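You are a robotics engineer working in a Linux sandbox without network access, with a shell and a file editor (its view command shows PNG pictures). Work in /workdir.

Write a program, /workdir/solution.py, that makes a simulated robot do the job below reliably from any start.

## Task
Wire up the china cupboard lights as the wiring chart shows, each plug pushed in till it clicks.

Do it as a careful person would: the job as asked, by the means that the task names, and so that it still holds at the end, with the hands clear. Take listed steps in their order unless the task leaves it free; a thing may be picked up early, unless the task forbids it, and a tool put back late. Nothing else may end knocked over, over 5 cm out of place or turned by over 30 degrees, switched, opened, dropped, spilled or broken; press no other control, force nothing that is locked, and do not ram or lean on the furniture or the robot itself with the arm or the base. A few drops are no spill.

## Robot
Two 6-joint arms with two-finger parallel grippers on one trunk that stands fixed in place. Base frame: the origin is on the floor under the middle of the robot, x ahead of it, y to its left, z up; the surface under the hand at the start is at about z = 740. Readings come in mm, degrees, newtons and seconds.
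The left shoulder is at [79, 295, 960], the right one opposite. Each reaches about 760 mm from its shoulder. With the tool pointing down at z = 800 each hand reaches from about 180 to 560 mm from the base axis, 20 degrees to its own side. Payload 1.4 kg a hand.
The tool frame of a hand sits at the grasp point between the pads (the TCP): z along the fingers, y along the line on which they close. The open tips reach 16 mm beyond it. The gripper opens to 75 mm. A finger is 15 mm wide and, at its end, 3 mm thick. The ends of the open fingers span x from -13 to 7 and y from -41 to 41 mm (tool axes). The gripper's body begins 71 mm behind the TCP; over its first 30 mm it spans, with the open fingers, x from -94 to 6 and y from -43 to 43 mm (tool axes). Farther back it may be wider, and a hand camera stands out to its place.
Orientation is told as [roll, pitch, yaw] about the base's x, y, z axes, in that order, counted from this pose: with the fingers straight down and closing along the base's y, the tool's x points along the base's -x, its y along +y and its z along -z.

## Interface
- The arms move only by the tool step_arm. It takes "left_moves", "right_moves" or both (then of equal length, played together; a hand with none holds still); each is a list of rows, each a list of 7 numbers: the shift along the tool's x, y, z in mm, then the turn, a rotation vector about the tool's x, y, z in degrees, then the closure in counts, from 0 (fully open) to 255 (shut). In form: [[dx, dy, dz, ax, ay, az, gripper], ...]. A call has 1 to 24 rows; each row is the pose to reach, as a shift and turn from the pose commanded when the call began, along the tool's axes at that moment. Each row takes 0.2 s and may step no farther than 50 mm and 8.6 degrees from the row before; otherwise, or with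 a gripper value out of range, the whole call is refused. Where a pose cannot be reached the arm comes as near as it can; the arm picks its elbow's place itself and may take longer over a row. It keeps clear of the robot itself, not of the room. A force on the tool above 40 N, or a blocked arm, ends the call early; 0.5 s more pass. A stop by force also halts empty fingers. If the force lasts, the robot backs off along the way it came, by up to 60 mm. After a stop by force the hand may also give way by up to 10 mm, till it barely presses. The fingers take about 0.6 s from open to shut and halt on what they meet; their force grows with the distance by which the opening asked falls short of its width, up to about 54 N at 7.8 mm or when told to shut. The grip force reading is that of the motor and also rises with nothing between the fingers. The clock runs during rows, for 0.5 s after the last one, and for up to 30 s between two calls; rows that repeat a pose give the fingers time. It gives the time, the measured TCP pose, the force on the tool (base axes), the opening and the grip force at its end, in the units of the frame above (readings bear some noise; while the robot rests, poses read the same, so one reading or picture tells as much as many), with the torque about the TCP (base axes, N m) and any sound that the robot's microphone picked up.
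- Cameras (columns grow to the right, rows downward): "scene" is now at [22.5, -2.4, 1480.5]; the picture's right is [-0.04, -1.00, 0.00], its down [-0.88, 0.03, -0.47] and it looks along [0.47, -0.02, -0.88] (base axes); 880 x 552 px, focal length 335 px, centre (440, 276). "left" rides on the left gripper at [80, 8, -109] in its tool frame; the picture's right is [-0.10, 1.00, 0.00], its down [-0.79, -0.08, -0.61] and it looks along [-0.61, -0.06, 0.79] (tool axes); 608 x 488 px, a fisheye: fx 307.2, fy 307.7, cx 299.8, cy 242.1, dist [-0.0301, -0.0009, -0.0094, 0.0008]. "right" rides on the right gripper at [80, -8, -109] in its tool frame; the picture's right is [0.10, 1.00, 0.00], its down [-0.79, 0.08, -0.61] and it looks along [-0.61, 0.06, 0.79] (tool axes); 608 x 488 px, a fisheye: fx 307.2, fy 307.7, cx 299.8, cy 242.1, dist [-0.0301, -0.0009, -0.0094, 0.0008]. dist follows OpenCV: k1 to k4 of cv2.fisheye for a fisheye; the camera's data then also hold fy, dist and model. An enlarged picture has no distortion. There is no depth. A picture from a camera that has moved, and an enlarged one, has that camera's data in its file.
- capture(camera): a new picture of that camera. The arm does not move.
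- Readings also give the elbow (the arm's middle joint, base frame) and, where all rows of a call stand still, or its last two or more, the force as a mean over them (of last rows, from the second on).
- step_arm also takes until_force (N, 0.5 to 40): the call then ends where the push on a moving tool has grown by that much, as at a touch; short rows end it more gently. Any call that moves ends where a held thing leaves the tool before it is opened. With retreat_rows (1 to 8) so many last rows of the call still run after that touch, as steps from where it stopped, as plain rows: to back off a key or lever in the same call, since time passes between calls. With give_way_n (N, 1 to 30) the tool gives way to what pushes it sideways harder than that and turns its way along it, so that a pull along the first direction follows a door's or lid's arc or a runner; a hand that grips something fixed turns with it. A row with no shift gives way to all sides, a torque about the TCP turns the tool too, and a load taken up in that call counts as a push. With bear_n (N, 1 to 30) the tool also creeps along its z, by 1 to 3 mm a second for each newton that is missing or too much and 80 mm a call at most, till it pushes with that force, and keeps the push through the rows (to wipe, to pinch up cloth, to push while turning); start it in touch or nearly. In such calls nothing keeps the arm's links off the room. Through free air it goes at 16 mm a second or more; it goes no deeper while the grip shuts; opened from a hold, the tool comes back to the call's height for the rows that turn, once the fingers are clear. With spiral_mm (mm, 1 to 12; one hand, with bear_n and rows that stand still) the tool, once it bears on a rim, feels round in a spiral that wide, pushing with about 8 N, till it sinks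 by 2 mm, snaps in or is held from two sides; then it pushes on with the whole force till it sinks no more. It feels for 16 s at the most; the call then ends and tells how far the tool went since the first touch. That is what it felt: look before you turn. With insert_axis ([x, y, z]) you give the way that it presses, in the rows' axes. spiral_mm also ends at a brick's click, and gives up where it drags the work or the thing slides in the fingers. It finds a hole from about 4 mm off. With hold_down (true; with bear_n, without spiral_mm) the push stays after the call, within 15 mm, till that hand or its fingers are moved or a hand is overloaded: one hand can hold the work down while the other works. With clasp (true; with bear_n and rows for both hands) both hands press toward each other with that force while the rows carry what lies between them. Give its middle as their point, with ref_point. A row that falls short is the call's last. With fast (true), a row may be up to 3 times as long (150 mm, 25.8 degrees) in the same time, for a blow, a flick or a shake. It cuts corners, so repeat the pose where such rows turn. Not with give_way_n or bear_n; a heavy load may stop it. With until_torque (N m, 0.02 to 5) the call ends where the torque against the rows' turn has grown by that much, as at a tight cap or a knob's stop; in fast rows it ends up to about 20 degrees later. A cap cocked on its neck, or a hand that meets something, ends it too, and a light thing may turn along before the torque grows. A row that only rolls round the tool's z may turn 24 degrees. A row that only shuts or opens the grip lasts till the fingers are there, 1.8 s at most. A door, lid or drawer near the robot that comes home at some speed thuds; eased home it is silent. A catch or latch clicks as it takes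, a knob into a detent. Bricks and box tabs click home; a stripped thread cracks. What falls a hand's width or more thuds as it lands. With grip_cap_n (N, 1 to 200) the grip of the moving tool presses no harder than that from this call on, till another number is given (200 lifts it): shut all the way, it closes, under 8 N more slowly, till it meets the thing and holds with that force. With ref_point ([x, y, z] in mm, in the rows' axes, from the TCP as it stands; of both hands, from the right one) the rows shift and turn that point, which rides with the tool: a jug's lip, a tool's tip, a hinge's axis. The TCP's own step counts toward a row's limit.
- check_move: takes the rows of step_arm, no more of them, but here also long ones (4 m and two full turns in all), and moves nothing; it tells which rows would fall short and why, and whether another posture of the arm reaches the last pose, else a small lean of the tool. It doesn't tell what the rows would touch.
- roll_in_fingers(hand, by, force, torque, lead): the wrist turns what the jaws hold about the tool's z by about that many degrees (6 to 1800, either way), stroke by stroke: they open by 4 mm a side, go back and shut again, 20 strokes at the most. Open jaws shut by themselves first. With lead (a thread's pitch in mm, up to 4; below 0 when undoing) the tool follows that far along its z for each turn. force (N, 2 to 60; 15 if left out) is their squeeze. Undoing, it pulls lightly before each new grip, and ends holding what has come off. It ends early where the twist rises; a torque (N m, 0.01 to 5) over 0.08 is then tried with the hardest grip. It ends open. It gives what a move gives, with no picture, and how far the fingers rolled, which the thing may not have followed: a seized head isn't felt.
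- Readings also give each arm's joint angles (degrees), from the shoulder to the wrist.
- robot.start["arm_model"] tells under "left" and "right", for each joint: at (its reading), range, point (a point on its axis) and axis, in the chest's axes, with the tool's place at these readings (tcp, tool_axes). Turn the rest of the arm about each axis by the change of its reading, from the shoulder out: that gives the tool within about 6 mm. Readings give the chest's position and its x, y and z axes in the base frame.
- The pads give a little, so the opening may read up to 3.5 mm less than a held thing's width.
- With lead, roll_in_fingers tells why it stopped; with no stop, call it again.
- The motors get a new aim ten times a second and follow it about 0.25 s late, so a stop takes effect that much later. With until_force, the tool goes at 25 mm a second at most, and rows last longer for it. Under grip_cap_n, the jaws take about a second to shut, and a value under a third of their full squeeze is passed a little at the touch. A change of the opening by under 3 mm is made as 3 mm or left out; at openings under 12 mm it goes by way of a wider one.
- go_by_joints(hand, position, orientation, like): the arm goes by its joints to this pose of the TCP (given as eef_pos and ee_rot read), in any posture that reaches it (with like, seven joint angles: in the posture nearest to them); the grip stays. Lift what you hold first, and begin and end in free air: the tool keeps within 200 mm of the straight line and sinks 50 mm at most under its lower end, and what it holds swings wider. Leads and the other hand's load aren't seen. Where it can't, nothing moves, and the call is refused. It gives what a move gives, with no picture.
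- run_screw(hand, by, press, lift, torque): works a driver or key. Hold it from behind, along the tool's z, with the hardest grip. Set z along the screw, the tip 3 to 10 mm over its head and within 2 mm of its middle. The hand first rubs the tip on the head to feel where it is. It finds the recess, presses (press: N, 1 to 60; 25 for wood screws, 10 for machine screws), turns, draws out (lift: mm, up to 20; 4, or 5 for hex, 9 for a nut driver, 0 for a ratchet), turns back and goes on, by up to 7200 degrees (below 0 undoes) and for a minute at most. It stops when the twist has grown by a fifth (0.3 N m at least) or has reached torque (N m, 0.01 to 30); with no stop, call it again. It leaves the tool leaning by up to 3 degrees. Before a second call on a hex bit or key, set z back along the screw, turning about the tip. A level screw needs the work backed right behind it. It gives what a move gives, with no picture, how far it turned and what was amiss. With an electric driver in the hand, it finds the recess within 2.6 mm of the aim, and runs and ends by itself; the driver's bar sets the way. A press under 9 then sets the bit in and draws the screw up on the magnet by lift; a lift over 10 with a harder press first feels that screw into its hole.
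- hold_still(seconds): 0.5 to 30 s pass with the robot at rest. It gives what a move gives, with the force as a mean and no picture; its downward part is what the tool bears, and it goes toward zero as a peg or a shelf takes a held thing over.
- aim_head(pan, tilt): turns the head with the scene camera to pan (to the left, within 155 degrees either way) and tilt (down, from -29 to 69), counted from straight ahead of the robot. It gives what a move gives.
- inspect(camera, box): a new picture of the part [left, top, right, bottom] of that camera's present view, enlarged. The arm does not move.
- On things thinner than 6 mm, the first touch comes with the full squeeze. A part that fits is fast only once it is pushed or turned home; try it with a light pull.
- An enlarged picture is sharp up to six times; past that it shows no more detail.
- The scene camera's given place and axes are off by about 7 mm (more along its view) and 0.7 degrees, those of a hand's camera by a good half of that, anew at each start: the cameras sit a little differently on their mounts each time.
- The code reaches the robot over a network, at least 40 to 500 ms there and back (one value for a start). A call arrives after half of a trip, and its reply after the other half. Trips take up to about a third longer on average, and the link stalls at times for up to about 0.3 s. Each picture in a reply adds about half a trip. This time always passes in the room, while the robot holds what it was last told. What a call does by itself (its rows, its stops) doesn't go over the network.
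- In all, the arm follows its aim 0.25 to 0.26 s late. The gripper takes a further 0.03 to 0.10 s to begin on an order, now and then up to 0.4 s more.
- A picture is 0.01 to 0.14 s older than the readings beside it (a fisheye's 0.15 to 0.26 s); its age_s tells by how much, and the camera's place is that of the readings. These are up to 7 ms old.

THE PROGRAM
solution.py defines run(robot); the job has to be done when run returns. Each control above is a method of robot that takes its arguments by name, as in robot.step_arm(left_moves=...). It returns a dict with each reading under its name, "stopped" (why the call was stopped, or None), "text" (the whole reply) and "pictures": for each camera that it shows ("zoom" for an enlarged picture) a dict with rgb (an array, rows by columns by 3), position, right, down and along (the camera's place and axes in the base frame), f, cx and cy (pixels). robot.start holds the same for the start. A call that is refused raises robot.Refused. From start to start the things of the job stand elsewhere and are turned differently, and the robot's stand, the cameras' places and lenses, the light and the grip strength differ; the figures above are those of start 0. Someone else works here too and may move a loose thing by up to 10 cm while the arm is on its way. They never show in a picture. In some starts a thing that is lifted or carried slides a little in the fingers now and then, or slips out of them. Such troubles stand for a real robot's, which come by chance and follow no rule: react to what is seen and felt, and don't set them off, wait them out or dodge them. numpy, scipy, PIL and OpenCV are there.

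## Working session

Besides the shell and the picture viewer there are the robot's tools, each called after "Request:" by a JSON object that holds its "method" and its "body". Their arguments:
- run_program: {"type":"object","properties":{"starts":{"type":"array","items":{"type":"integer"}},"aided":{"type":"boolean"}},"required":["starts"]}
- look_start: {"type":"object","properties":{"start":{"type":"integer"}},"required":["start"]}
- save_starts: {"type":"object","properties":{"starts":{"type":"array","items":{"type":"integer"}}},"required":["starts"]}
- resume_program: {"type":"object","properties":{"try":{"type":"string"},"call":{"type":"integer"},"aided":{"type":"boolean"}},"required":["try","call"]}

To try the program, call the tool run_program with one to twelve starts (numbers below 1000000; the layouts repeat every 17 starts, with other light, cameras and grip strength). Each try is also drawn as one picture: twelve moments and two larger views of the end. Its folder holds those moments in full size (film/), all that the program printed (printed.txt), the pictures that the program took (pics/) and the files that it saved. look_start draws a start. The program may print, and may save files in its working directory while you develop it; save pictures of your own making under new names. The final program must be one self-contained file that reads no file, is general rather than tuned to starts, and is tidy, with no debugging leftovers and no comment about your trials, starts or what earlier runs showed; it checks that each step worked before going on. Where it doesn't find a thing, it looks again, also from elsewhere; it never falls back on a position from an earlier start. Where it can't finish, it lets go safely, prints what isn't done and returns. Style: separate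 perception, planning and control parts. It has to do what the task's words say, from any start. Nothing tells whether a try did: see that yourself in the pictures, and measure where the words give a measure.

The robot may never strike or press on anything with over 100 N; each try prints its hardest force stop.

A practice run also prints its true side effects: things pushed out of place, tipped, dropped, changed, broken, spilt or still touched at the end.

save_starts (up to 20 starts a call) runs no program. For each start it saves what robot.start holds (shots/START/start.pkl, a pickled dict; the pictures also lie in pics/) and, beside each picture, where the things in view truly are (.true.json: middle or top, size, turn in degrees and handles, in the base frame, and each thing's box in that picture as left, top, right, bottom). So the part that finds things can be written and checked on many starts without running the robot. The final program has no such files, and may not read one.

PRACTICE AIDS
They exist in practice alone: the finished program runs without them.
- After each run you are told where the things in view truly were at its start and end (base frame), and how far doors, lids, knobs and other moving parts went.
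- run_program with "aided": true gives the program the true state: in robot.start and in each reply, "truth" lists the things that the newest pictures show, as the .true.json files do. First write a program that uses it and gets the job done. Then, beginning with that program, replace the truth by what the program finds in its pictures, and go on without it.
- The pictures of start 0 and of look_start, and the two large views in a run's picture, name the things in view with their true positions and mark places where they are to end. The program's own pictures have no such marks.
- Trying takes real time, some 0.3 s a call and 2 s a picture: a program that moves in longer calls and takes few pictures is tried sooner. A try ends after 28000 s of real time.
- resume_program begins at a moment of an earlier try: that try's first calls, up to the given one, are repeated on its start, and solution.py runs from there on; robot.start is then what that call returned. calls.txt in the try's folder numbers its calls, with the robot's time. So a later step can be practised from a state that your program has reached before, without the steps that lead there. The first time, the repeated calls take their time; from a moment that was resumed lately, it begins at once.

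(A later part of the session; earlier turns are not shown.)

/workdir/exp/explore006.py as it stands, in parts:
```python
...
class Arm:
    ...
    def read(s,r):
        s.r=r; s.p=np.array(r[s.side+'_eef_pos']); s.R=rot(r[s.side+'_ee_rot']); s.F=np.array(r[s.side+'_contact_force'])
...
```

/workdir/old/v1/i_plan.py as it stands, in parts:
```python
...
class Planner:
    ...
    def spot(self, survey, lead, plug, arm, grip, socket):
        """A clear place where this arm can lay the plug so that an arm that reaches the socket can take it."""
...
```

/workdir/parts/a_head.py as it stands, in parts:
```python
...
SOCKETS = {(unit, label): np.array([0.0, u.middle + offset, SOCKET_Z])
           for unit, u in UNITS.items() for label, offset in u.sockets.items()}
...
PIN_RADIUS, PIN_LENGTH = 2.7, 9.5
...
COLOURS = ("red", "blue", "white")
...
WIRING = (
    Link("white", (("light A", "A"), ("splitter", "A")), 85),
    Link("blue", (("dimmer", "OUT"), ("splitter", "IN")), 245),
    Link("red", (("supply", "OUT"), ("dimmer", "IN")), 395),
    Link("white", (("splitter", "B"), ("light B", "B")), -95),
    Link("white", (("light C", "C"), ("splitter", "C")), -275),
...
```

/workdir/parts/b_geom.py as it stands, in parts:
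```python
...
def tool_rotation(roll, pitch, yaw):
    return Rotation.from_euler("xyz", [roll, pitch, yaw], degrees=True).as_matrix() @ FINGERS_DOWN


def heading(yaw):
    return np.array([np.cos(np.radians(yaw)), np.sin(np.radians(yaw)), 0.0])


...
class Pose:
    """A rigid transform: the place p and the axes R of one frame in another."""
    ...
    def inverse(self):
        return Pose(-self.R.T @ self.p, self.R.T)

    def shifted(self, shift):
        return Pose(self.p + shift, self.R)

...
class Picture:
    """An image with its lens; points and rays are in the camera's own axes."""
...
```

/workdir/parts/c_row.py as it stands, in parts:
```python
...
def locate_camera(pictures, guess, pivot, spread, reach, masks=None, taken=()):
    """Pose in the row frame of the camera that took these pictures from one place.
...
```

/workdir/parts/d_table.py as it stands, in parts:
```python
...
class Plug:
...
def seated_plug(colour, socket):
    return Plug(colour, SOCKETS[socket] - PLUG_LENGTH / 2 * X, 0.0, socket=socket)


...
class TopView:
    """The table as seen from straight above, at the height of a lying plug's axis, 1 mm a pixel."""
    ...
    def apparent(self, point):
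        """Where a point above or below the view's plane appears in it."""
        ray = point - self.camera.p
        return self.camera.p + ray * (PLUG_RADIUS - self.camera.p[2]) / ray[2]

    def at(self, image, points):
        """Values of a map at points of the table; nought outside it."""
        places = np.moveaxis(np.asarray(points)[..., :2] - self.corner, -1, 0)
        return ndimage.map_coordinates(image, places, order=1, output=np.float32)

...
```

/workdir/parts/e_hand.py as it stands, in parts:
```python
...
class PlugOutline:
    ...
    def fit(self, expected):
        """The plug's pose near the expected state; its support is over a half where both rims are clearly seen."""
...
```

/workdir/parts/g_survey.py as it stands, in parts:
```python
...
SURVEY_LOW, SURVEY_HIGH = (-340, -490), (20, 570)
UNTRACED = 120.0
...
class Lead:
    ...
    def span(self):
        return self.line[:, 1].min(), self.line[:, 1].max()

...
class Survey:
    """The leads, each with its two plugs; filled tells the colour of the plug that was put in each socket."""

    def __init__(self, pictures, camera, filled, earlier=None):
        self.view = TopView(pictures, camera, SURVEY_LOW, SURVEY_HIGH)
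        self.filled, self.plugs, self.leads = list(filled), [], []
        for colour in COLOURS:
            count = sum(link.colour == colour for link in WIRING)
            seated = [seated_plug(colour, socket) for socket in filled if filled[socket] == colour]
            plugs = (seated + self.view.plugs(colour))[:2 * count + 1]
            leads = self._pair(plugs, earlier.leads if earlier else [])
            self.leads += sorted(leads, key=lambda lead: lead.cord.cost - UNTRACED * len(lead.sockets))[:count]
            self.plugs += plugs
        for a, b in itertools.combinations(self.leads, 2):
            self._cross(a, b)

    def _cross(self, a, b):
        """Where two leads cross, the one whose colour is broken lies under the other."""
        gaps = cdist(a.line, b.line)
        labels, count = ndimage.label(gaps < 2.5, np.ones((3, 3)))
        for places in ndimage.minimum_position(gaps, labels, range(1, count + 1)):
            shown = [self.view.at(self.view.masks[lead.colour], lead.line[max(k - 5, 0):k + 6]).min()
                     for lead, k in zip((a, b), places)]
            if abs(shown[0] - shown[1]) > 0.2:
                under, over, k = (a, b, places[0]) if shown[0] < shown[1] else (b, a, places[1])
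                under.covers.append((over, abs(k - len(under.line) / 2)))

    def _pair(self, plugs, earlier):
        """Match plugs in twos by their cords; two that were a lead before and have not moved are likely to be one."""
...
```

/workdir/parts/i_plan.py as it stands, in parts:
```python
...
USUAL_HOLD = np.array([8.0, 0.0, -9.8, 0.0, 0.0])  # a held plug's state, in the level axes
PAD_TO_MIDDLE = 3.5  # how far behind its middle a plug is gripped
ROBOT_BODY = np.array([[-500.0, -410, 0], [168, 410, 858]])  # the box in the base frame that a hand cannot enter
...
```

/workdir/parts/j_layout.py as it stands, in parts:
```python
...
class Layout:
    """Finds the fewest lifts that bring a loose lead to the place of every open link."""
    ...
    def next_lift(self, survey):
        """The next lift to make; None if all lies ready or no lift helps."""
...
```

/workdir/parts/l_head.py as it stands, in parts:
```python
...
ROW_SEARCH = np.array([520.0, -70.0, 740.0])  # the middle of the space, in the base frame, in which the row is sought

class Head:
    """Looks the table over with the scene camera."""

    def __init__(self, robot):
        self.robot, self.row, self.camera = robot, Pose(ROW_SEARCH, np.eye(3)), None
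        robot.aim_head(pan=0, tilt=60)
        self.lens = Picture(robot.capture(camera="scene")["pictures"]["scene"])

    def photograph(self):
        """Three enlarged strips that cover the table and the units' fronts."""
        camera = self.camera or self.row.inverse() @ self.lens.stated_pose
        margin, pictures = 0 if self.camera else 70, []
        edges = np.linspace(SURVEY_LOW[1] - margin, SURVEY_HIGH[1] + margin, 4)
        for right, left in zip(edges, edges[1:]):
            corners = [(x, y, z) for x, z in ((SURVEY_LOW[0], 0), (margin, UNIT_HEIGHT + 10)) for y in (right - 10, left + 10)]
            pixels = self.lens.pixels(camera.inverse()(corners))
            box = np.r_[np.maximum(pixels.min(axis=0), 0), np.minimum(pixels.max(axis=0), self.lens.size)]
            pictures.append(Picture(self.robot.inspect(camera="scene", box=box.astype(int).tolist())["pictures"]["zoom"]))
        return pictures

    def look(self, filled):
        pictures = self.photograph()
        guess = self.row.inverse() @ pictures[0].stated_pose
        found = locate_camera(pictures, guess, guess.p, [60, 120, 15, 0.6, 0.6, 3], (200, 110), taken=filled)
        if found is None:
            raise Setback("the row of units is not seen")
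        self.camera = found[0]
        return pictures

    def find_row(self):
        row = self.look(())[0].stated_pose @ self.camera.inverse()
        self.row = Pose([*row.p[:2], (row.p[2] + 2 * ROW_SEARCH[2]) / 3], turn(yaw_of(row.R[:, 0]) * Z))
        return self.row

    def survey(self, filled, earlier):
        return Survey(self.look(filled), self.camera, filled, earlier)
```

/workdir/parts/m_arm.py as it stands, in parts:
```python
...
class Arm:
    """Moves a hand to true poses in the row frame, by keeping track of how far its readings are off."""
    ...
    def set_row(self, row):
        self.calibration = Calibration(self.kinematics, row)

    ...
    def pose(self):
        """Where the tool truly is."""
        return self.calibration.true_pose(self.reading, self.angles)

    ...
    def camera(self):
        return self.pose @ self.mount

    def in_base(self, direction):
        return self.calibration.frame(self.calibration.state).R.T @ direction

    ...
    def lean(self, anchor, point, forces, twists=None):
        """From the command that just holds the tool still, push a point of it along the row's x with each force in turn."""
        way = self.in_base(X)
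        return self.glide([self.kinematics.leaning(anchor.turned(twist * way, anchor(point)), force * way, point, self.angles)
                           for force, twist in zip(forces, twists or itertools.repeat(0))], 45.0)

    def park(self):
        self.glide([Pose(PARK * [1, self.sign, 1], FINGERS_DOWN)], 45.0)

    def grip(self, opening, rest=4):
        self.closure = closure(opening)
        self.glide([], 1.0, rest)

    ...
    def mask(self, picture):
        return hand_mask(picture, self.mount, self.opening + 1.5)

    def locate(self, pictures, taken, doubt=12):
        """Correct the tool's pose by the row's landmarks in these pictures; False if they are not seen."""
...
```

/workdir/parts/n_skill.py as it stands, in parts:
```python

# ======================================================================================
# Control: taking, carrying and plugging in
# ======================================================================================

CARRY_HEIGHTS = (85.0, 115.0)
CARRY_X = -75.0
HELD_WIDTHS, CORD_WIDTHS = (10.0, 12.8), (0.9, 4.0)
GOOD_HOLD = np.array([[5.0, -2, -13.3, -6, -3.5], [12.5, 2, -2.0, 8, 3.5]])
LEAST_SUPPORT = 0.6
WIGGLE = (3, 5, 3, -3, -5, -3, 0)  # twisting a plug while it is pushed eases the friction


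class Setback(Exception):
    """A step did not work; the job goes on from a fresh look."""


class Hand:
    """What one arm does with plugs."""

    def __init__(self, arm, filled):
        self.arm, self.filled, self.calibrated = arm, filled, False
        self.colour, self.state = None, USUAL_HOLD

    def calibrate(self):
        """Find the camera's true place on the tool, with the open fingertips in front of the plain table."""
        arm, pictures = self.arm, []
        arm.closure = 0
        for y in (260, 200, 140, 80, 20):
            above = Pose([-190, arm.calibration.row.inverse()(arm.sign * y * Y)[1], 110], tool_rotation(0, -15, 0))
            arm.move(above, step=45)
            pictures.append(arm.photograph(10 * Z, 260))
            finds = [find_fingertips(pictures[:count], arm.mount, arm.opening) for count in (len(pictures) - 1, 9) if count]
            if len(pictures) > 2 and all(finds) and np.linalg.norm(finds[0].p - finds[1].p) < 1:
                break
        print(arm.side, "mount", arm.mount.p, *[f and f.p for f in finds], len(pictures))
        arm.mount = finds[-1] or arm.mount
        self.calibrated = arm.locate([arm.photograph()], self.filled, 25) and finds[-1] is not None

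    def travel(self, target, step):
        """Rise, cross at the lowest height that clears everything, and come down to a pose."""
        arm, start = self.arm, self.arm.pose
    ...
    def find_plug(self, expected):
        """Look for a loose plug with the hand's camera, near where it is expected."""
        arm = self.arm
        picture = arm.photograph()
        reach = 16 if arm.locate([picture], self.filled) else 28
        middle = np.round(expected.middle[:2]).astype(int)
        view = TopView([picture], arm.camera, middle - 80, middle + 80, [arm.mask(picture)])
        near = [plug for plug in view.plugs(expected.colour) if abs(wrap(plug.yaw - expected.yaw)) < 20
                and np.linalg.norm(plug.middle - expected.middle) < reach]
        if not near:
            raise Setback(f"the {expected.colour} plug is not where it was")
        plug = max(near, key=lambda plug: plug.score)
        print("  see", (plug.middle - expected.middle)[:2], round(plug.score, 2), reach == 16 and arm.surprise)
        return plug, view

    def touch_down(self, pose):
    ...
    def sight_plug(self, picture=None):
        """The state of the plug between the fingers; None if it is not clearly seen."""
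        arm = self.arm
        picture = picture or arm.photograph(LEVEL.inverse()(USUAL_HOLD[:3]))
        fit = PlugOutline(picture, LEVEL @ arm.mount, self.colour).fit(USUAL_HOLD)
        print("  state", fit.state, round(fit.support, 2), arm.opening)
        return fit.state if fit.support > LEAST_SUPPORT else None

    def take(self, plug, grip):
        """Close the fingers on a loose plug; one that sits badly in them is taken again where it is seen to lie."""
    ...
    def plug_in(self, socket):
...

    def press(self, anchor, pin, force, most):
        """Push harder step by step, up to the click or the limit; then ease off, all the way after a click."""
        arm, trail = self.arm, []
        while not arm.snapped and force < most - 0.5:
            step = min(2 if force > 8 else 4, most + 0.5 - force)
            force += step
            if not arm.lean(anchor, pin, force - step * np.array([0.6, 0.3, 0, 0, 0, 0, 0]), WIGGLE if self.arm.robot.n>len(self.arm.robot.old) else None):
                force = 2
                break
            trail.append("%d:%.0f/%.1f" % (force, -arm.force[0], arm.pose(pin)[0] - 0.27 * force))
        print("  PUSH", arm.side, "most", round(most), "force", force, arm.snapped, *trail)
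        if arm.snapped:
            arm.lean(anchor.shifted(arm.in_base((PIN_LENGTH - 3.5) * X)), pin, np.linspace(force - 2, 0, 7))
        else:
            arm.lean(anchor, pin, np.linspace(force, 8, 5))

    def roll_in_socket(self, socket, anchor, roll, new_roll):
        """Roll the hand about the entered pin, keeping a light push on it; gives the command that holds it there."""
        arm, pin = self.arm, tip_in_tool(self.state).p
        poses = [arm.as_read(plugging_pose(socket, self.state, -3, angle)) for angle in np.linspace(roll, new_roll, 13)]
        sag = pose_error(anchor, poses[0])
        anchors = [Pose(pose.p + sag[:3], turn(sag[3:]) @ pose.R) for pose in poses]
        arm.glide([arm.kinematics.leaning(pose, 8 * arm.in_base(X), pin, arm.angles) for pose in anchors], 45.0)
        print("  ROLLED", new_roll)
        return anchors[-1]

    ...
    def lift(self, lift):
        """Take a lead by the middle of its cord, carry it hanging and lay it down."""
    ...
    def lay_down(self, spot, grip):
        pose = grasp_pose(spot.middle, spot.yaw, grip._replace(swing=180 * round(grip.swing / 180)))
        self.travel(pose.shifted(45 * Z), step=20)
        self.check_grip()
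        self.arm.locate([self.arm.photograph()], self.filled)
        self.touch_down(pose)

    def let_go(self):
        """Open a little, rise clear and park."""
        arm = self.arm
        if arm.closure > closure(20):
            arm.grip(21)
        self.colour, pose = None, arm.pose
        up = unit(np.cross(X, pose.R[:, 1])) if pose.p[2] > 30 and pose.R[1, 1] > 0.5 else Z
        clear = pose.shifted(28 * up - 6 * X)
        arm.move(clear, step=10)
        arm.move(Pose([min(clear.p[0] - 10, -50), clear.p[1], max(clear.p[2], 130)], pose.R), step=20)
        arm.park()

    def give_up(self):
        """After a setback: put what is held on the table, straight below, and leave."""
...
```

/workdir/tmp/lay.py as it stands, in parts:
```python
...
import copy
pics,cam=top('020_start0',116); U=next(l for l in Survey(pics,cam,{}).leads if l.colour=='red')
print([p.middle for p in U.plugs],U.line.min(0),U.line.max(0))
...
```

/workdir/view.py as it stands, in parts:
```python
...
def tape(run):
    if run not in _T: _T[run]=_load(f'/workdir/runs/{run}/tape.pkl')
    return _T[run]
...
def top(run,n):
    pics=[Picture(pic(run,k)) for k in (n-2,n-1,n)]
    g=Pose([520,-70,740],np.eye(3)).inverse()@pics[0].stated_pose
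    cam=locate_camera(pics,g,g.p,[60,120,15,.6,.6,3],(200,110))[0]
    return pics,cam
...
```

```bash
cd /workdir && python - <<'EOF'
def sub(f,a,b):
    s=open(f).read(); assert s.count(a)==1,(f,a,s.count(a)); open(f,'w').write(s.replace(a,b))
def cut(f,a,b,new):
    s=open(f).read(); i=s.index(a); j=s.index(b,i) if b else len(s); open(f,'w').write(s[:i]+new+s[j:])
sub('parts/i_plan.py',"PAD_TO_MIDDLE = 3.5","PAD_TO_MIDDLE = 1.6")
f='parts/n_skill.py'
sub(f,"LEAST_SUPPORT = 0.6\n","LEAST_SUPPORT = 0.6\nSEEN_AHEAD = 3.6  # how far ahead of its true place the hand's top view shows a plug\n")
sub(f,"        return plug, view\n","        return Plug(plug.colour, plug.middle - SEEN_AHEAD * heading(plug.yaw), plug.yaw), view\n")
sub(f,"        return fit.state if fit.support > LEAST_SUPPORT else None\n","""        unmoved = np.all(np.abs(fit.state - self.state) < [2, 0.5, 1, 2.5, 1.5])
        return fit.state if fit.support > LEAST_SUPPORT - 0.25 * unmoved else None
""")
sub(f,"GOOD_HOLD = np.array([[5.0, -2, -13.3, -6, -3.5], [12.5,","GOOD_HOLD = np.array([[4.8, -2, -13.3, -6, -3.5], [11.2,")
cut(f,"    def press(","    def roll_in_socket(",'''    def press(self, anchor, pin, force, most):
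        """Push harder step by step, up to the click or the limit.  After a click, push the plug home and ease off."""
        arm, trail = self.arm, []
        while not arm.snapped and force < most - 0.5:
            step = min(2 if force > 8 else 4, most + 0.5 - force)
            force += step
            if not arm.lean(anchor, pin, force - step * np.array([0.6, 0.3, 0, 0, 0, 0, 0]), WIGGLE):
                force = 2
                break
            trail.append("%d:%.0f/%.1f" % (force, -arm.force[0], arm.pose(pin)[0] - 0.27 * force))
        if arm.snapped:
            home = anchor.shifted(arm.in_base((PIN_LENGTH - 3.5) * X))
            force = np.clip(force, 12, most - 3)
            if arm.stopped:
                arm.lean(home, pin, np.linspace(2, force, 7))
            arm.lean(home, pin, [force] * len(WIGGLE), WIGGLE)
            trail.append("home %.1f" % (arm.pose(pin)[0] - 0.27 * force))
            arm.lean(home, pin, np.linspace(0 if arm.stopped else force - 2, 0, 7))
        else:
            arm.lean(anchor, pin, np.linspace(force, 8, 5))
        print("  PUSH", arm.side, "most", round(most), "force", round(force), arm.snapped, *trail)

''')
sub(f,"    def let_go(self):",'''    def survey(self, earlier):
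        """Look the table over from above, with the hand's camera."""
        arm = self.arm
        arm.closure = 0
        base_y = arm.calibration.row.inverse()(np.zeros(3))[1]
        arm.move(Pose([-70, base_y + 150 * arm.sign, 300], tool_rotation(0, 20, 0)), step=45, rest=1)
        picture = arm.photograph()
        arm.locate([picture], self.filled)
        survey = Survey(TopView([picture], arm.camera, SURVEY_LOW, SURVEY_HIGH, [arm.mask(picture)]), self.filled, earlier)
        arm.park()
        return survey

    def let_go(self):''')

f='parts/g_survey.py'
cut(f,"    def __init__(self, pictures, camera, filled","        for a, b in itertools.combinations",'''    def __init__(self, view, filled, earlier=None):
        self.view, self.filled, self.plugs, self.leads = view, [], [], []
        for colour in COLOURS:
            count = sum(link.colour == colour for link in WIRING)
            seated = [seated_plug(colour, socket) for socket in filled if filled[socket] == colour]
            loose = view.plugs(colour)
            if len(seated) + sum(plug.score > 0.7 for plug in loose) > 2 * count:
                seated = [plug for plug in seated if self.shows_seated(plug)]
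            plugs = (seated + loose)[:2 * count + 1]
            leads = self._pair(plugs, earlier.leads if earlier else [])
            self.leads += sorted(leads, key=lambda lead: lead.cord.cost - UNTRACED * len(lead.sockets))[:count]
            self.filled += [plug.socket for plug in seated]
            self.plugs += plugs
''')
sub(f,"    def _cross(self",'''    def shows_seated(self, plug):
        """Whether a plug's sleeve and the start of its cord are seen where they are when it is in its socket."""
        line = np.array([self.view.apparent(plug.tail - back * X) for back in range(-2, 7)])
        shown = [self.view.at(self.view.masks[plug.colour], line + aside * Y) for aside in (-2, 0, 2)]
        hidden = 1 - self.view.at(self.view.seen.astype(np.float32), line)
        return (np.max(shown, axis=0) + hidden).mean() > 0.5

    def _cross(self''')

f='parts/l_head.py'
cut(f,"class Head:","    def photograph(",'''HEAD_VIEWS = ((0, 60), (-18, 52), (18, 52), (0, 68))  # pan and tilt


class Head:
    """Looks the table over with the scene camera."""

    def __init__(self, robot):
        self.robot, self.row, self.views = robot, Pose(ROW_SEARCH, np.eye(3)), itertools.cycle(HEAD_VIEWS)
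        self.turn_elsewhere()

    def turn_elsewhere(self):
        pan, tilt = next(self.views)
        self.robot.aim_head(pan=pan, tilt=tilt)
        self.lens, self.camera = Picture(self.robot.capture(camera="scene")["pictures"]["scene"]), None

''')
cut(f,"    def look(","    def find_row(",'''    def look(self, filled):
        for _ in range(2 * len(HEAD_VIEWS)):
            pictures = self.photograph()
            guess = self.row.inverse() @ pictures[0].stated_pose
            found = locate_camera(pictures, guess, guess.p, [60, 120, 15, 0.6, 0.6, 3], (200, 110), taken=filled)
            if found:
                self.camera = found[0]
                return pictures
            self.turn_elsewhere()
        raise Setback("the row of units is not seen")

''')
sub(f,"        return Survey(self.look(filled), self.camera, filled, earlier)","        return Survey(TopView(self.look(filled), self.camera, SURVEY_LOW, SURVEY_HIGH), filled, earlier)")

open('parts/z_job.py','w').write('''

# ======================================================================================
# Control: the job
# ======================================================================================

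MOST_MOVES, MOST_LOOKS = 70, 6


class Job:
    """Looks, makes one move, and looks again, until every socket has its plug."""

    def __init__(self, robot):
        self.robot, self.filled, self.survey = robot, {}, None
        self.arms = [Arm(robot, side) for side in ("left", "right")]
        self.hands = {arm: Hand(arm, self.filled) for arm in self.arms}
        self.head = self.planner = self.layout = None

    def prepare(self):
        for arm in self.arms:
            arm.park()
        self.head = Head(self.robot)
        row = self.head.find_row()
        for arm, hand in self.hands.items():
            arm.set_row(row)
            hand.calibrate()
            arm.park()
        self.planner, self.layout = Planner(self.arms), Layout(self.arms)

    def look(self, attempt):
        """Survey the table: with the head as it stands, then with the head turned, then from either hand."""
        if attempt in (2, 3):
            self.survey = self.hands[self.arms[attempt - 2]].survey(self.survey)
        else:
            if attempt:
                self.head.turn_elsewhere()
            self.survey = self.head.survey(self.filled, self.survey)
        for socket in set(self.filled) - set(self.survey.filled):
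            print("The plug has come out of", *socket)
            del self.filled[socket]
        survey = self.survey
        print("SURVEY", *["%s%d[%s]%s" % (l.colour[0], l.cord.cost, " ".join(p.socket[0][0] + p.socket[1] if p.socket else "%d,%d,%d" % (*p.middle[:2], p.yaw) for p in l.plugs), "c" * len(l.covers)) for l in sorted(survey.leads, key=lambda l: -l.span[0]) if len(l.sockets) < 2 or l.cord.cost > 40], [p.socket for p in survey.plugs if p.socket and not survey.shows_seated(p)] or "")

    def next_move(self):
        """The next lift or move of a plug; None when the job is done or no look shows anything to do."""
        for attempt in range(MOST_LOOKS):
            self.look(attempt)
            if len(self.filled) == len(SOCKETS):
                break
            begun = any(len(lead.sockets) == 1 for lead in self.survey.leads)
            move = (None if begun else self.layout.next_lift(self.survey)) or self.planner.next_move(self.survey)
            if move:
                return move
        return None

    def make(self, move):
        hand = self.hands[move.arm]
        if isinstance(move, Lift):
            print("LIFT %s %s%d>%s pitch %d" % (move.arm.side, move.lead.colour, np.mean(move.lead.span), move.place, np.degrees(np.arcsin(move.rising[0].R[2, 0]))))
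            hand.lift(move)
        else:
            print("MOVE", move.arm.side, move.plug.colour, move.plug.middle[:2], move.grip[:2], move.socket, move.spot and (move.spot.middle[:2], move.spot.yaw))
            hand.take(move.plug, move.grip)
            if move.spot:
                hand.lay_down(move.spot, move.grip)
            else:
                hand.plug_in(move.socket)
                self.filled[move.socket] = move.plug.colour
        hand.let_go()

    def work(self):
        self.prepare()
        for move in itertools.islice(iter(self.next_move, None), MOST_MOVES):
            try:
                self.make(move)
            except (Setback, self.robot.Refused) as setback:
                print("Setback:", setback)
                if isinstance(move, Lift):
                    self.layout.failures.append(move)
                self.hands[move.arm].give_up()

    def report(self):
        empty = [" ".join(socket) for socket in SOCKETS if socket not in self.filled]
        print("Not done: no plug has clicked into " + ", ".join(empty) if empty else "All ten plugs have clicked in.")


def run(robot):
    job = Job(robot)
    try:
        job.work()
    except (Setback, robot.Refused) as setback:
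        print("Stopped:", setback)
    job.report()
''')
EOF
sed -i 's/Survey(pics,cam,{})/Survey(TopView(pics,cam,SURVEY_LOW,SURVEY_HIGH),{})/g' tmp/lay.py
cat > tmp/seat.py <<'EOF'
exec(open('/workdir/view.py').read().split("if __name__")[0])
col={s:l.colour for l in WIRING for s in l.sockets}
for run,ns in (('026_start8',(151,569)),('026_start3',(151,539)),('027_start3',(518,)),('023_start15',(-1,)),('023_start9',(-1,))):
    for n in ns:
        pics,cam=top(run,n if n>0 else len(tape(run))-1); sv=Survey(TopView(pics,cam,SURVEY_LOW,SURVEY_HIGH),{})
        out=[]
        for s in SOCKETS:
            p=seated_plug(col[s],s); v=sv.view
            line=np.array([v.apparent(p.tail-b*X) for b in range(-2,7)])
            out.append('%.2f/%.1f'%(np.max([v.at(v.masks[p.colour],line+a*Y) for a in(-2,0,2)],axis=0).mean(),v.at(v.seen.astype(np.float32),line).mean()))
        print(run,n,*out,[round(p.score,2) for p in sv.plugs])
EOF
python tmp/seat.py; ./build.sh rec
```

```text
026_start8 151 0.00/1.0 0.00/1.0 0.00/1.0 0.00/1.0 0.00/1.0 0.00/1.0 0.00/1.0 0.00/1.0 0.00/1.0 0.00/1.0 [0.97, 0.95, 0.94, 0.93, 0.99, 0.95, 0.95, 0.94, 0.94, 0.94]
026_start8 569 1.00/1.0 1.00/1.0 1.00/1.0 1.00/1.0 1.00/1.0 1.00/1.0 1.00/1.0 1.00/1.0 1.00/1.0 1.00/1.0 []
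026_start3 151 0.00/1.0 0.00/1.0 0.00/1.0 0.00/1.0 0.00/1.0 0.00/1.0 0.00/1.0 0.00/1.0 0.00/1.0 0.00/1.0 [0.98, 0.95, 0.94, 0.93, 0.96, 0.96, 0.95, 0.94, 0.94, 0.91]
026_start3 539 1.00/1.0 1.00/1.0 1.00/1.0 1.00/1.0 1.00/1.0 1.00/1.0 1.00/1.0 1.00/1.0 1.00/1.0 1.00/1.0 []
027_start3 518 1.00/1.0 1.00/1.0 1.00/1.0 1.00/1.0 1.00/1.0 1.00/1.0 1.00/1.0 1.00/1.0 1.00/1.0 1.00/1.0 []
023_start15 -1 1.00/1.0 1.00/1.0 1.00/1.0 1.00/1.0 1.00/1.0 1.00/1.0 1.00/1.0 1.00/1.0 1.00/1.0 1.00/1.0 []
023_start9 -1 1.00/1.0 1.00/1.0 1.00/1.0 1.00/1.0 1.00/1.0 1.00/1.0 1.00/1.0 1.00/1.0 1.00/1.0 1.00/1.0 [0.53]
1929 solution.py
```

Request:
{"method": "run_program", "body": {"starts": [1,6,10,12,13,14]}}

```text
start 1: the program ran to its end; ended at 981 s after 552 calls; force stops 0; side effects: none; picture: runs/028_start1/film.png
truly, at the start (base frame, mm): red lead middle [387.0, 178.0, 744.0]; red plug middle [456.0, 229.0, 746.0], turned -71.0 degrees; red plug middle [472.0, 182.0, 746.0], turned -70.0 degrees; blue lead middle [411.0, -96.0, 742.0]; blue plug middle [496.0, -108.0, 746.0], turned -114.0 degrees; blue plug middle [475.0, -153.0, 746.0], turned -114.0 degrees; white lead middle [377.0, 384.0, 742.0]; white plug middle [436.0, 447.0, 746.0], turned -60.0 degrees; white plug middle [461.0, 404.0, 746.0], turned -60.0 degrees; white lead middle [390.0, 80.0, 743.0]; white plug middle [475.0, 106.0, 747.0], turned -88.0 degrees; white plug middle [472.0, 56.0, 746.0], turned -89.0 degrees; white lead middle [362.0, -310.0, 742.0]; white plug middle [446.0, -292.0, 746.0], turned -95.0 degrees; white plug middle [442.0, -342.0, 746.0], turned -95.0 degrees
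truly, at the end (base frame, mm): red lead middle [437.0, 365.0, 760.0]; red plug middle [521.0, 410.0, 780.0], turned -90.0 degrees; red plug middle [521.0, 320.0, 780.0], turned -90.0 degrees; blue lead middle [438.0, 172.0, 760.0]; blue plug middle [521.0, 270.0, 780.0], turned -90.0 degrees; blue plug middle [521.0, 70.0, 780.0], turned -90.0 degrees; white lead middle [437.0, -85.0, 759.0]; white plug middle [521.0, -160.0, 780.0], turned 90.0 degrees; white plug middle [521.0, -10.0, 780.0], turned 91.0 degrees; white lead middle [437.0, 100.0, 758.0]; white plug middle [521.0, 170.0, 780.0], turned -90.0 degrees; white plug middle [521.0, 30.0, 780.0], turned -90.0 degrees; white lead middle [445.0, -170.0, 758.0]; white plug middle [521.0, -50.0, 780.0], turned -90.0 degrees; white plug middle [521.0, -290.0, 780.0], turned -91.0 degrees
All ten plugs have clicked in.

start 6: the program ran to its end; ended at 895 s after 541 calls; force stops 0; side effects: none; picture: runs/028_start6/film.png
truly, at the start (base frame, mm): red lead middle [333.0, 167.0, 744.0]; red plug middle [421.0, 159.0, 746.0], turned -112.0 degrees; red plug middle [398.0, 113.0, 746.0], turned -112.0 degrees; blue lead middle [337.0, -184.0, 744.0]; blue plug middle [420.0, -210.0, 746.0], turned -123.0 degrees; blue plug middle [394.0, -251.0, 746.0], turned -126.0 degrees; white lead middle [343.0, 263.0, 743.0]; white plug middle [413.0, 314.0, 746.0], turned -72.0 degrees; white plug middle [429.0, 267.0, 746.0], turned -71.0 degrees; white lead middle [336.0, -128.0, 743.0]; white plug middle [411.0, -78.0, 746.0], turned -73.0 degrees; white plug middle [419.0, -127.0, 747.0], turned -72.0 degrees; white lead middle [355.0, -471.0, 742.0]; white plug middle [432.0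, -432.0, 746.0], turned -80.0 degrees; white plug middle [441.0, -481.0, 746.0], turned -80.0 degrees
truly, at the end (base frame, mm): red lead middle [387.0, 264.0, 761.0]; red plug middle [471.0, 310.0, 780.0], turned -90.0 degrees; red plug middle [471.0, 220.0, 780.0], turned -90.0 degrees; blue lead middle [388.0, 72.0, 759.0]; blue plug middle [471.0, 170.0, 780.0], turned -90.0 degrees; blue plug middle [471.0, -30.0, 780.0], turned -90.0 degrees; white lead middle [386.0, 1.0, 756.0]; white plug middle [470.0, 70.0, 779.0], turned -89.0 degrees; white plug middle [471.0, -70.0, 780.0], turned -90.0 degrees; white lead middle [387.0, -184.0, 757.0]; white plug middle [471.0, -110.0, 780.0], turned -90.0 degrees; white plug middle [471.0, -260.0, 780.0], turned -90.0 degrees; white lead middle [395.0, -269.0, 759.0]; white plug middle [471.0, -150.0, 780.0], turned -90.0 degrees; white plug middle [471.0, -390.0, 780.0], turned -91.0 degrees
All ten plugs have clicked in.

start 10: the program ran to its end; ended at 1154 s after 608 calls; force stops 0; side effects: none; picture: runs/028_start10/film.png
truly, at the start (base frame, mm): red lead middle [318.0, 109.0, 742.0]; red plug middle [394.0, 149.0, 746.0], turned -79.0 degrees; red plug middle [404.0, 100.0, 746.0], turned -79.0 degrees; blue lead middle [390.0, -189.0, 742.0]; blue plug middle [457.0, -134.0, 746.0], turned -67.0 degrees; blue plug middle [476.0, -180.0, 746.0], turned -67.0 degrees; white lead middle [377.0, 376.0, 742.0]; white plug middle [462.0, 360.0, 746.0], turned -117.0 degrees; white plug middle [439.0, 316.0, 746.0], turned -117.0 degrees; white lead middle [390.0, -11.0, 742.0]; white plug middle [473.0, 9.0, 746.0], turned -93.0 degrees; white plug middle [471.0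, -41.0, 746.0], turned -93.0 degrees; white lead middle [379.0, -365.0, 742.0]; white plug middle [462.0, -389.0, 746.0], turned -123.0 degrees; white plug middle [435.0, -430.0, 746.0], turned -123.0 degrees
truly, at the end (base frame, mm): red lead middle [437.0, 265.0, 762.0]; red plug middle [521.0, 310.0, 780.0], turned -89.0 degrees; red plug middle [521.0, 220.0, 780.0], turned -90.0 degrees; blue lead middle [439.0, 70.0, 760.0]; blue plug middle [521.0, -30.0, 780.0], turned 90.0 degrees; blue plug middle [521.0, 170.0, 779.0], turned 91.0 degrees; white lead middle [437.0, 0.0, 759.0]; white plug middle [521.0, -70.0, 780.0], turned 89.0 degrees; white plug middle [521.0, 70.0, 780.0], turned 91.0 degrees; white lead middle [436.0, -185.0, 758.0]; white plug middle [521.0, -110.0, 780.0], turned -90.0 degrees; white plug middle [521.0, -260.0, 779.0], turned -90.0 degrees; white lead middle [444.0, -269.0, 759.0]; white plug middle [521.0, -150.0, 780.0], turned -90.0 degrees; white plug middle [521.0, -390.0, 780.0], turned -91.0 degrees
All ten plugs have clicked in.

start 12: the program ran to its end; ended at 1010 s after 579 calls; force stops 0; side effects: none; picture: runs/028_start12/film.png
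truly, at the start (base frame, mm): red lead middle [407.0, 206.0, 745.0]; red plug middle [488.0, 176.0, 746.0], turned -129.0 degrees; red plug middle [456.0, 138.0, 746.0], turned -129.0 degrees; blue lead middle [404.0, -241.0, 744.0]; blue plug middle [493.0, -242.0, 747.0], turned -111.0 degrees; blue plug middle [469.0, -287.0, 746.0], turned -103.0 degrees; white lead middle [355.0, 344.0, 742.0]; white plug middle [438.0, 319.0, 746.0], turned -124.0 degrees; white plug middle [410.0, 278.0, 746.0], turned -124.0 degrees; white lead middle [398.0, -163.0, 744.0]; white plug middle [444.0, -106.0, 746.0], turned -62.0 degrees; white plug middle [492.0, -131.0, 746.0], turned -57.0 degrees; white lead middle [345.0, -325.0, 743.0]; white plug middle [433.0, -347.0, 746.0], turned -120.0 degrees; white plug middle [400.0, -390.0, 746.0], turned -122.0 degrees
truly, at the end (base frame, mm): red lead middle [437.0, 263.0, 763.0]; red plug middle [521.0, 310.0, 780.0], turned -90.0 degrees; red plug middle [521.0, 220.0, 780.0], turned -90.0 degrees; blue lead middle [439.0, 72.0, 758.0]; blue plug middle [521.0, 170.0, 780.0], turned -90.0 degrees; blue plug middle [521.0, -30.0, 780.0], turned -90.0 degrees; white lead middle [437.0, -1.0, 759.0]; white plug middle [521.0, -70.0, 780.0], turned 90.0 degrees; white plug middle [521.0, 70.0, 780.0], turned 90.0 degrees; white lead middle [436.0, -184.0, 760.0]; white plug middle [521.0, -110.0, 780.0], turned -90.0 degrees; white plug middle [521.0, -260.0, 780.0], turned -90.0 degrees; white lead middle [444.0, -270.0, 760.0]; white plug middle [521.0, -150.0, 780.0], turned -90.0 degrees; white plug middle [521.0, -390.0, 780.0], turned -90.0 degrees
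All ten plugs have clicked in.

start 13: the program ran to its end; ended at 999 s after 501 calls; force stops 0; side effects: none; picture: runs/028_start13/film.png
truly, at the start (base frame, mm): red lead middle [328.0, 117.0, 742.0]; red plug middle [410.0, 87.0, 746.0], turned -124.0 degrees; red plug middle [385.0, 66.0, 746.0], turned -117.0 degrees; blue lead middle [324.0, -277.0, 744.0]; blue plug middle [384.0, -215.0, 746.0], turned -60.0 degrees; blue plug middle [409.0, -257.0, 747.0], turned -62.0 degrees; white lead middle [283.0, 244.0, 742.0]; white plug middle [387.0, 260.0, 746.0], turned -94.0 degrees; white plug middle [342.0, 209.0, 746.0], turned -95.0 degrees; white lead middle [321.0, -90.0, 742.0]; white plug middle [406.0, -105.0, 746.0], turned -117.0 degrees; white plug middle [384.0, -150.0, 746.0], turned -117.0 degrees; white lead middle [348.0, -323.0, 742.0]; white plug middle [434.0, -333.0, 746.0], turned -113.0 degrees; white plug middle [414.0, -379.0, 746.0], turned -113.0 degrees
truly, at the end (base frame, mm): red lead middle [387.0, 215.0, 761.0]; red plug middle [471.0, 260.0, 780.0], turned -90.0 degrees; red plug middle [471.0, 170.0, 780.0], turned -90.0 degrees; blue lead middle [390.0, 19.0, 762.0]; blue plug middle [471.0, -80.0, 780.0], turned 90.0 degrees; blue plug middle [471.0, 120.0, 780.0], turned 91.0 degrees; white lead middle [387.0, -50.0, 759.0]; white plug middle [471.0, -120.0, 780.0], turned 90.0 degrees; white plug middle [471.0, 20.0, 780.0], turned 90.0 degrees; white lead middle [395.0, -321.0, 763.0]; white plug middle [471.0, -440.0, 780.0], turned 89.0 degrees; white plug middle [471.0, -200.0, 780.0], turned 90.0 degrees; white lead middle [386.0, -235.0, 759.0]; white plug middle [471.0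, -160.0, 780.0], turned -89.0 degrees; white plug middle [471.0, -310.0, 780.0], turned -90.0 degrees
All ten plugs have clicked in.

start 14: the program ran to its end; ended at 1005 s after 546 calls; force stops 0; side effects: none; picture: runs/028_start14/film.png
truly, at the start (base frame, mm): red lead middle [355.0, 28.0, 742.0]; red plug middle [435.0, 60.0, 746.0], turned -85.0 degrees; red plug middle [439.0, 10.0, 746.0], turned -85.0 degrees; blue lead middle [377.0, -246.0, 742.0]; blue plug middle [461.0, -264.0, 746.0], turned -120.0 degrees; blue plug middle [437.0, -308.0, 746.0], turned -117.0 degrees; white lead middle [377.0, 260.0, 742.0]; white plug middle [461.0, 242.0, 746.0], turned -119.0 degrees; white plug middle [437.0, 198.0, 746.0], turned -119.0 degrees; white lead middle [377.0, -200.0, 744.0]; white plug middle [466.0, -167.0, 746.0], turned -85.0 degrees; white plug middle [452.0, -218.0, 747.0], turned -82.0 degrees; white lead middle [331.0, -484.0, 742.0]; white plug middle [416.0, -473.0, 746.0], turned -99.0 degrees; white plug middle [408.0, -522.0, 746.0], turned -99.0 degrees
truly, at the end (base frame, mm): red lead middle [437.0, 165.0, 760.0]; red plug middle [521.0, 210.0, 780.0], turned -90.0 degrees; red plug middle [521.0, 120.0, 780.0], turned -90.0 degrees; blue lead middle [440.0, -29.0, 756.0]; blue plug middle [521.0, 70.0, 780.0], turned -90.0 degrees; blue plug middle [521.0, -130.0, 780.0], turned -90.0 degrees; white lead middle [437.0, -101.0, 756.0]; white plug middle [520.0, -170.0, 779.0], turned 90.0 degrees; white plug middle [521.0, -30.0, 780.0], turned 91.0 degrees; white lead middle [437.0, -285.0, 756.0]; white plug middle [521.0, -210.0, 780.0], turned -89.0 degrees; white plug middle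 [521.0, -360.0, 780.0], turned -90.0 degrees; white lead middle [444.0, -369.0, 761.0]; white plug middle [520.0, -250.0, 779.0], turned -87.0 degrees; white plug middle [521.0, -490.0, 780.0], turned -91.0 degrees
All ten plugs have clicked in.
```

```bash
cd /workdir && ls && wc -l parts/* && ls runs | tail -20 && cat build.sh
```

```text
__pycache__
build.sh
dev.py
exp
kin.py
lib.py
mont.py
old
parts
pics
runs
shots
solution.py
start0
t_ba.py
t_ba2.py
t_fit.py
t_font.py
t_hand.py
t_m.py
t_row.py
t_tab.py
t_trace.py
tmp
view.py
   59 parts/a_head.py
  106 parts/b_geom.py
  173 parts/c_row.py
  159 parts/d_table.py
   49 parts/d_trace.py
  146 parts/e_hand.py
  105 parts/g_survey.py
  112 parts/h_kin.py
  108 parts/i_plan.py
  180 parts/j_layout.py
   89 parts/k_next.py
   54 parts/l_head.py
  137 parts/m_arm.py
  312 parts/n_skill.py
   93 parts/z_job.py
 1882 total
021_start8
022_start0
022_start12
022_start3
022_start6
023_start15
023_start3
023_start8
023_start9
024_start8
025_start3
026_start3
026_start8
027_start3
028_start1
028_start10
028_start12
028_start13
028_start14
028_start6
#!/bin/bash
# usage: build.sh [experiment main | rec]
cd /workdir
if [ "$1" = rec ]; then cat parts/[a-z]_*.py exp/rec.py > solution.py
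elif [ -n "$1" ]; then cat parts/[a-y]_*.py "$@" exp/rec.py > solution.py; else cat parts/[a-z]_*.py > solution.py; fi; python -m py_compile solution.py && wc -l solution.py
```

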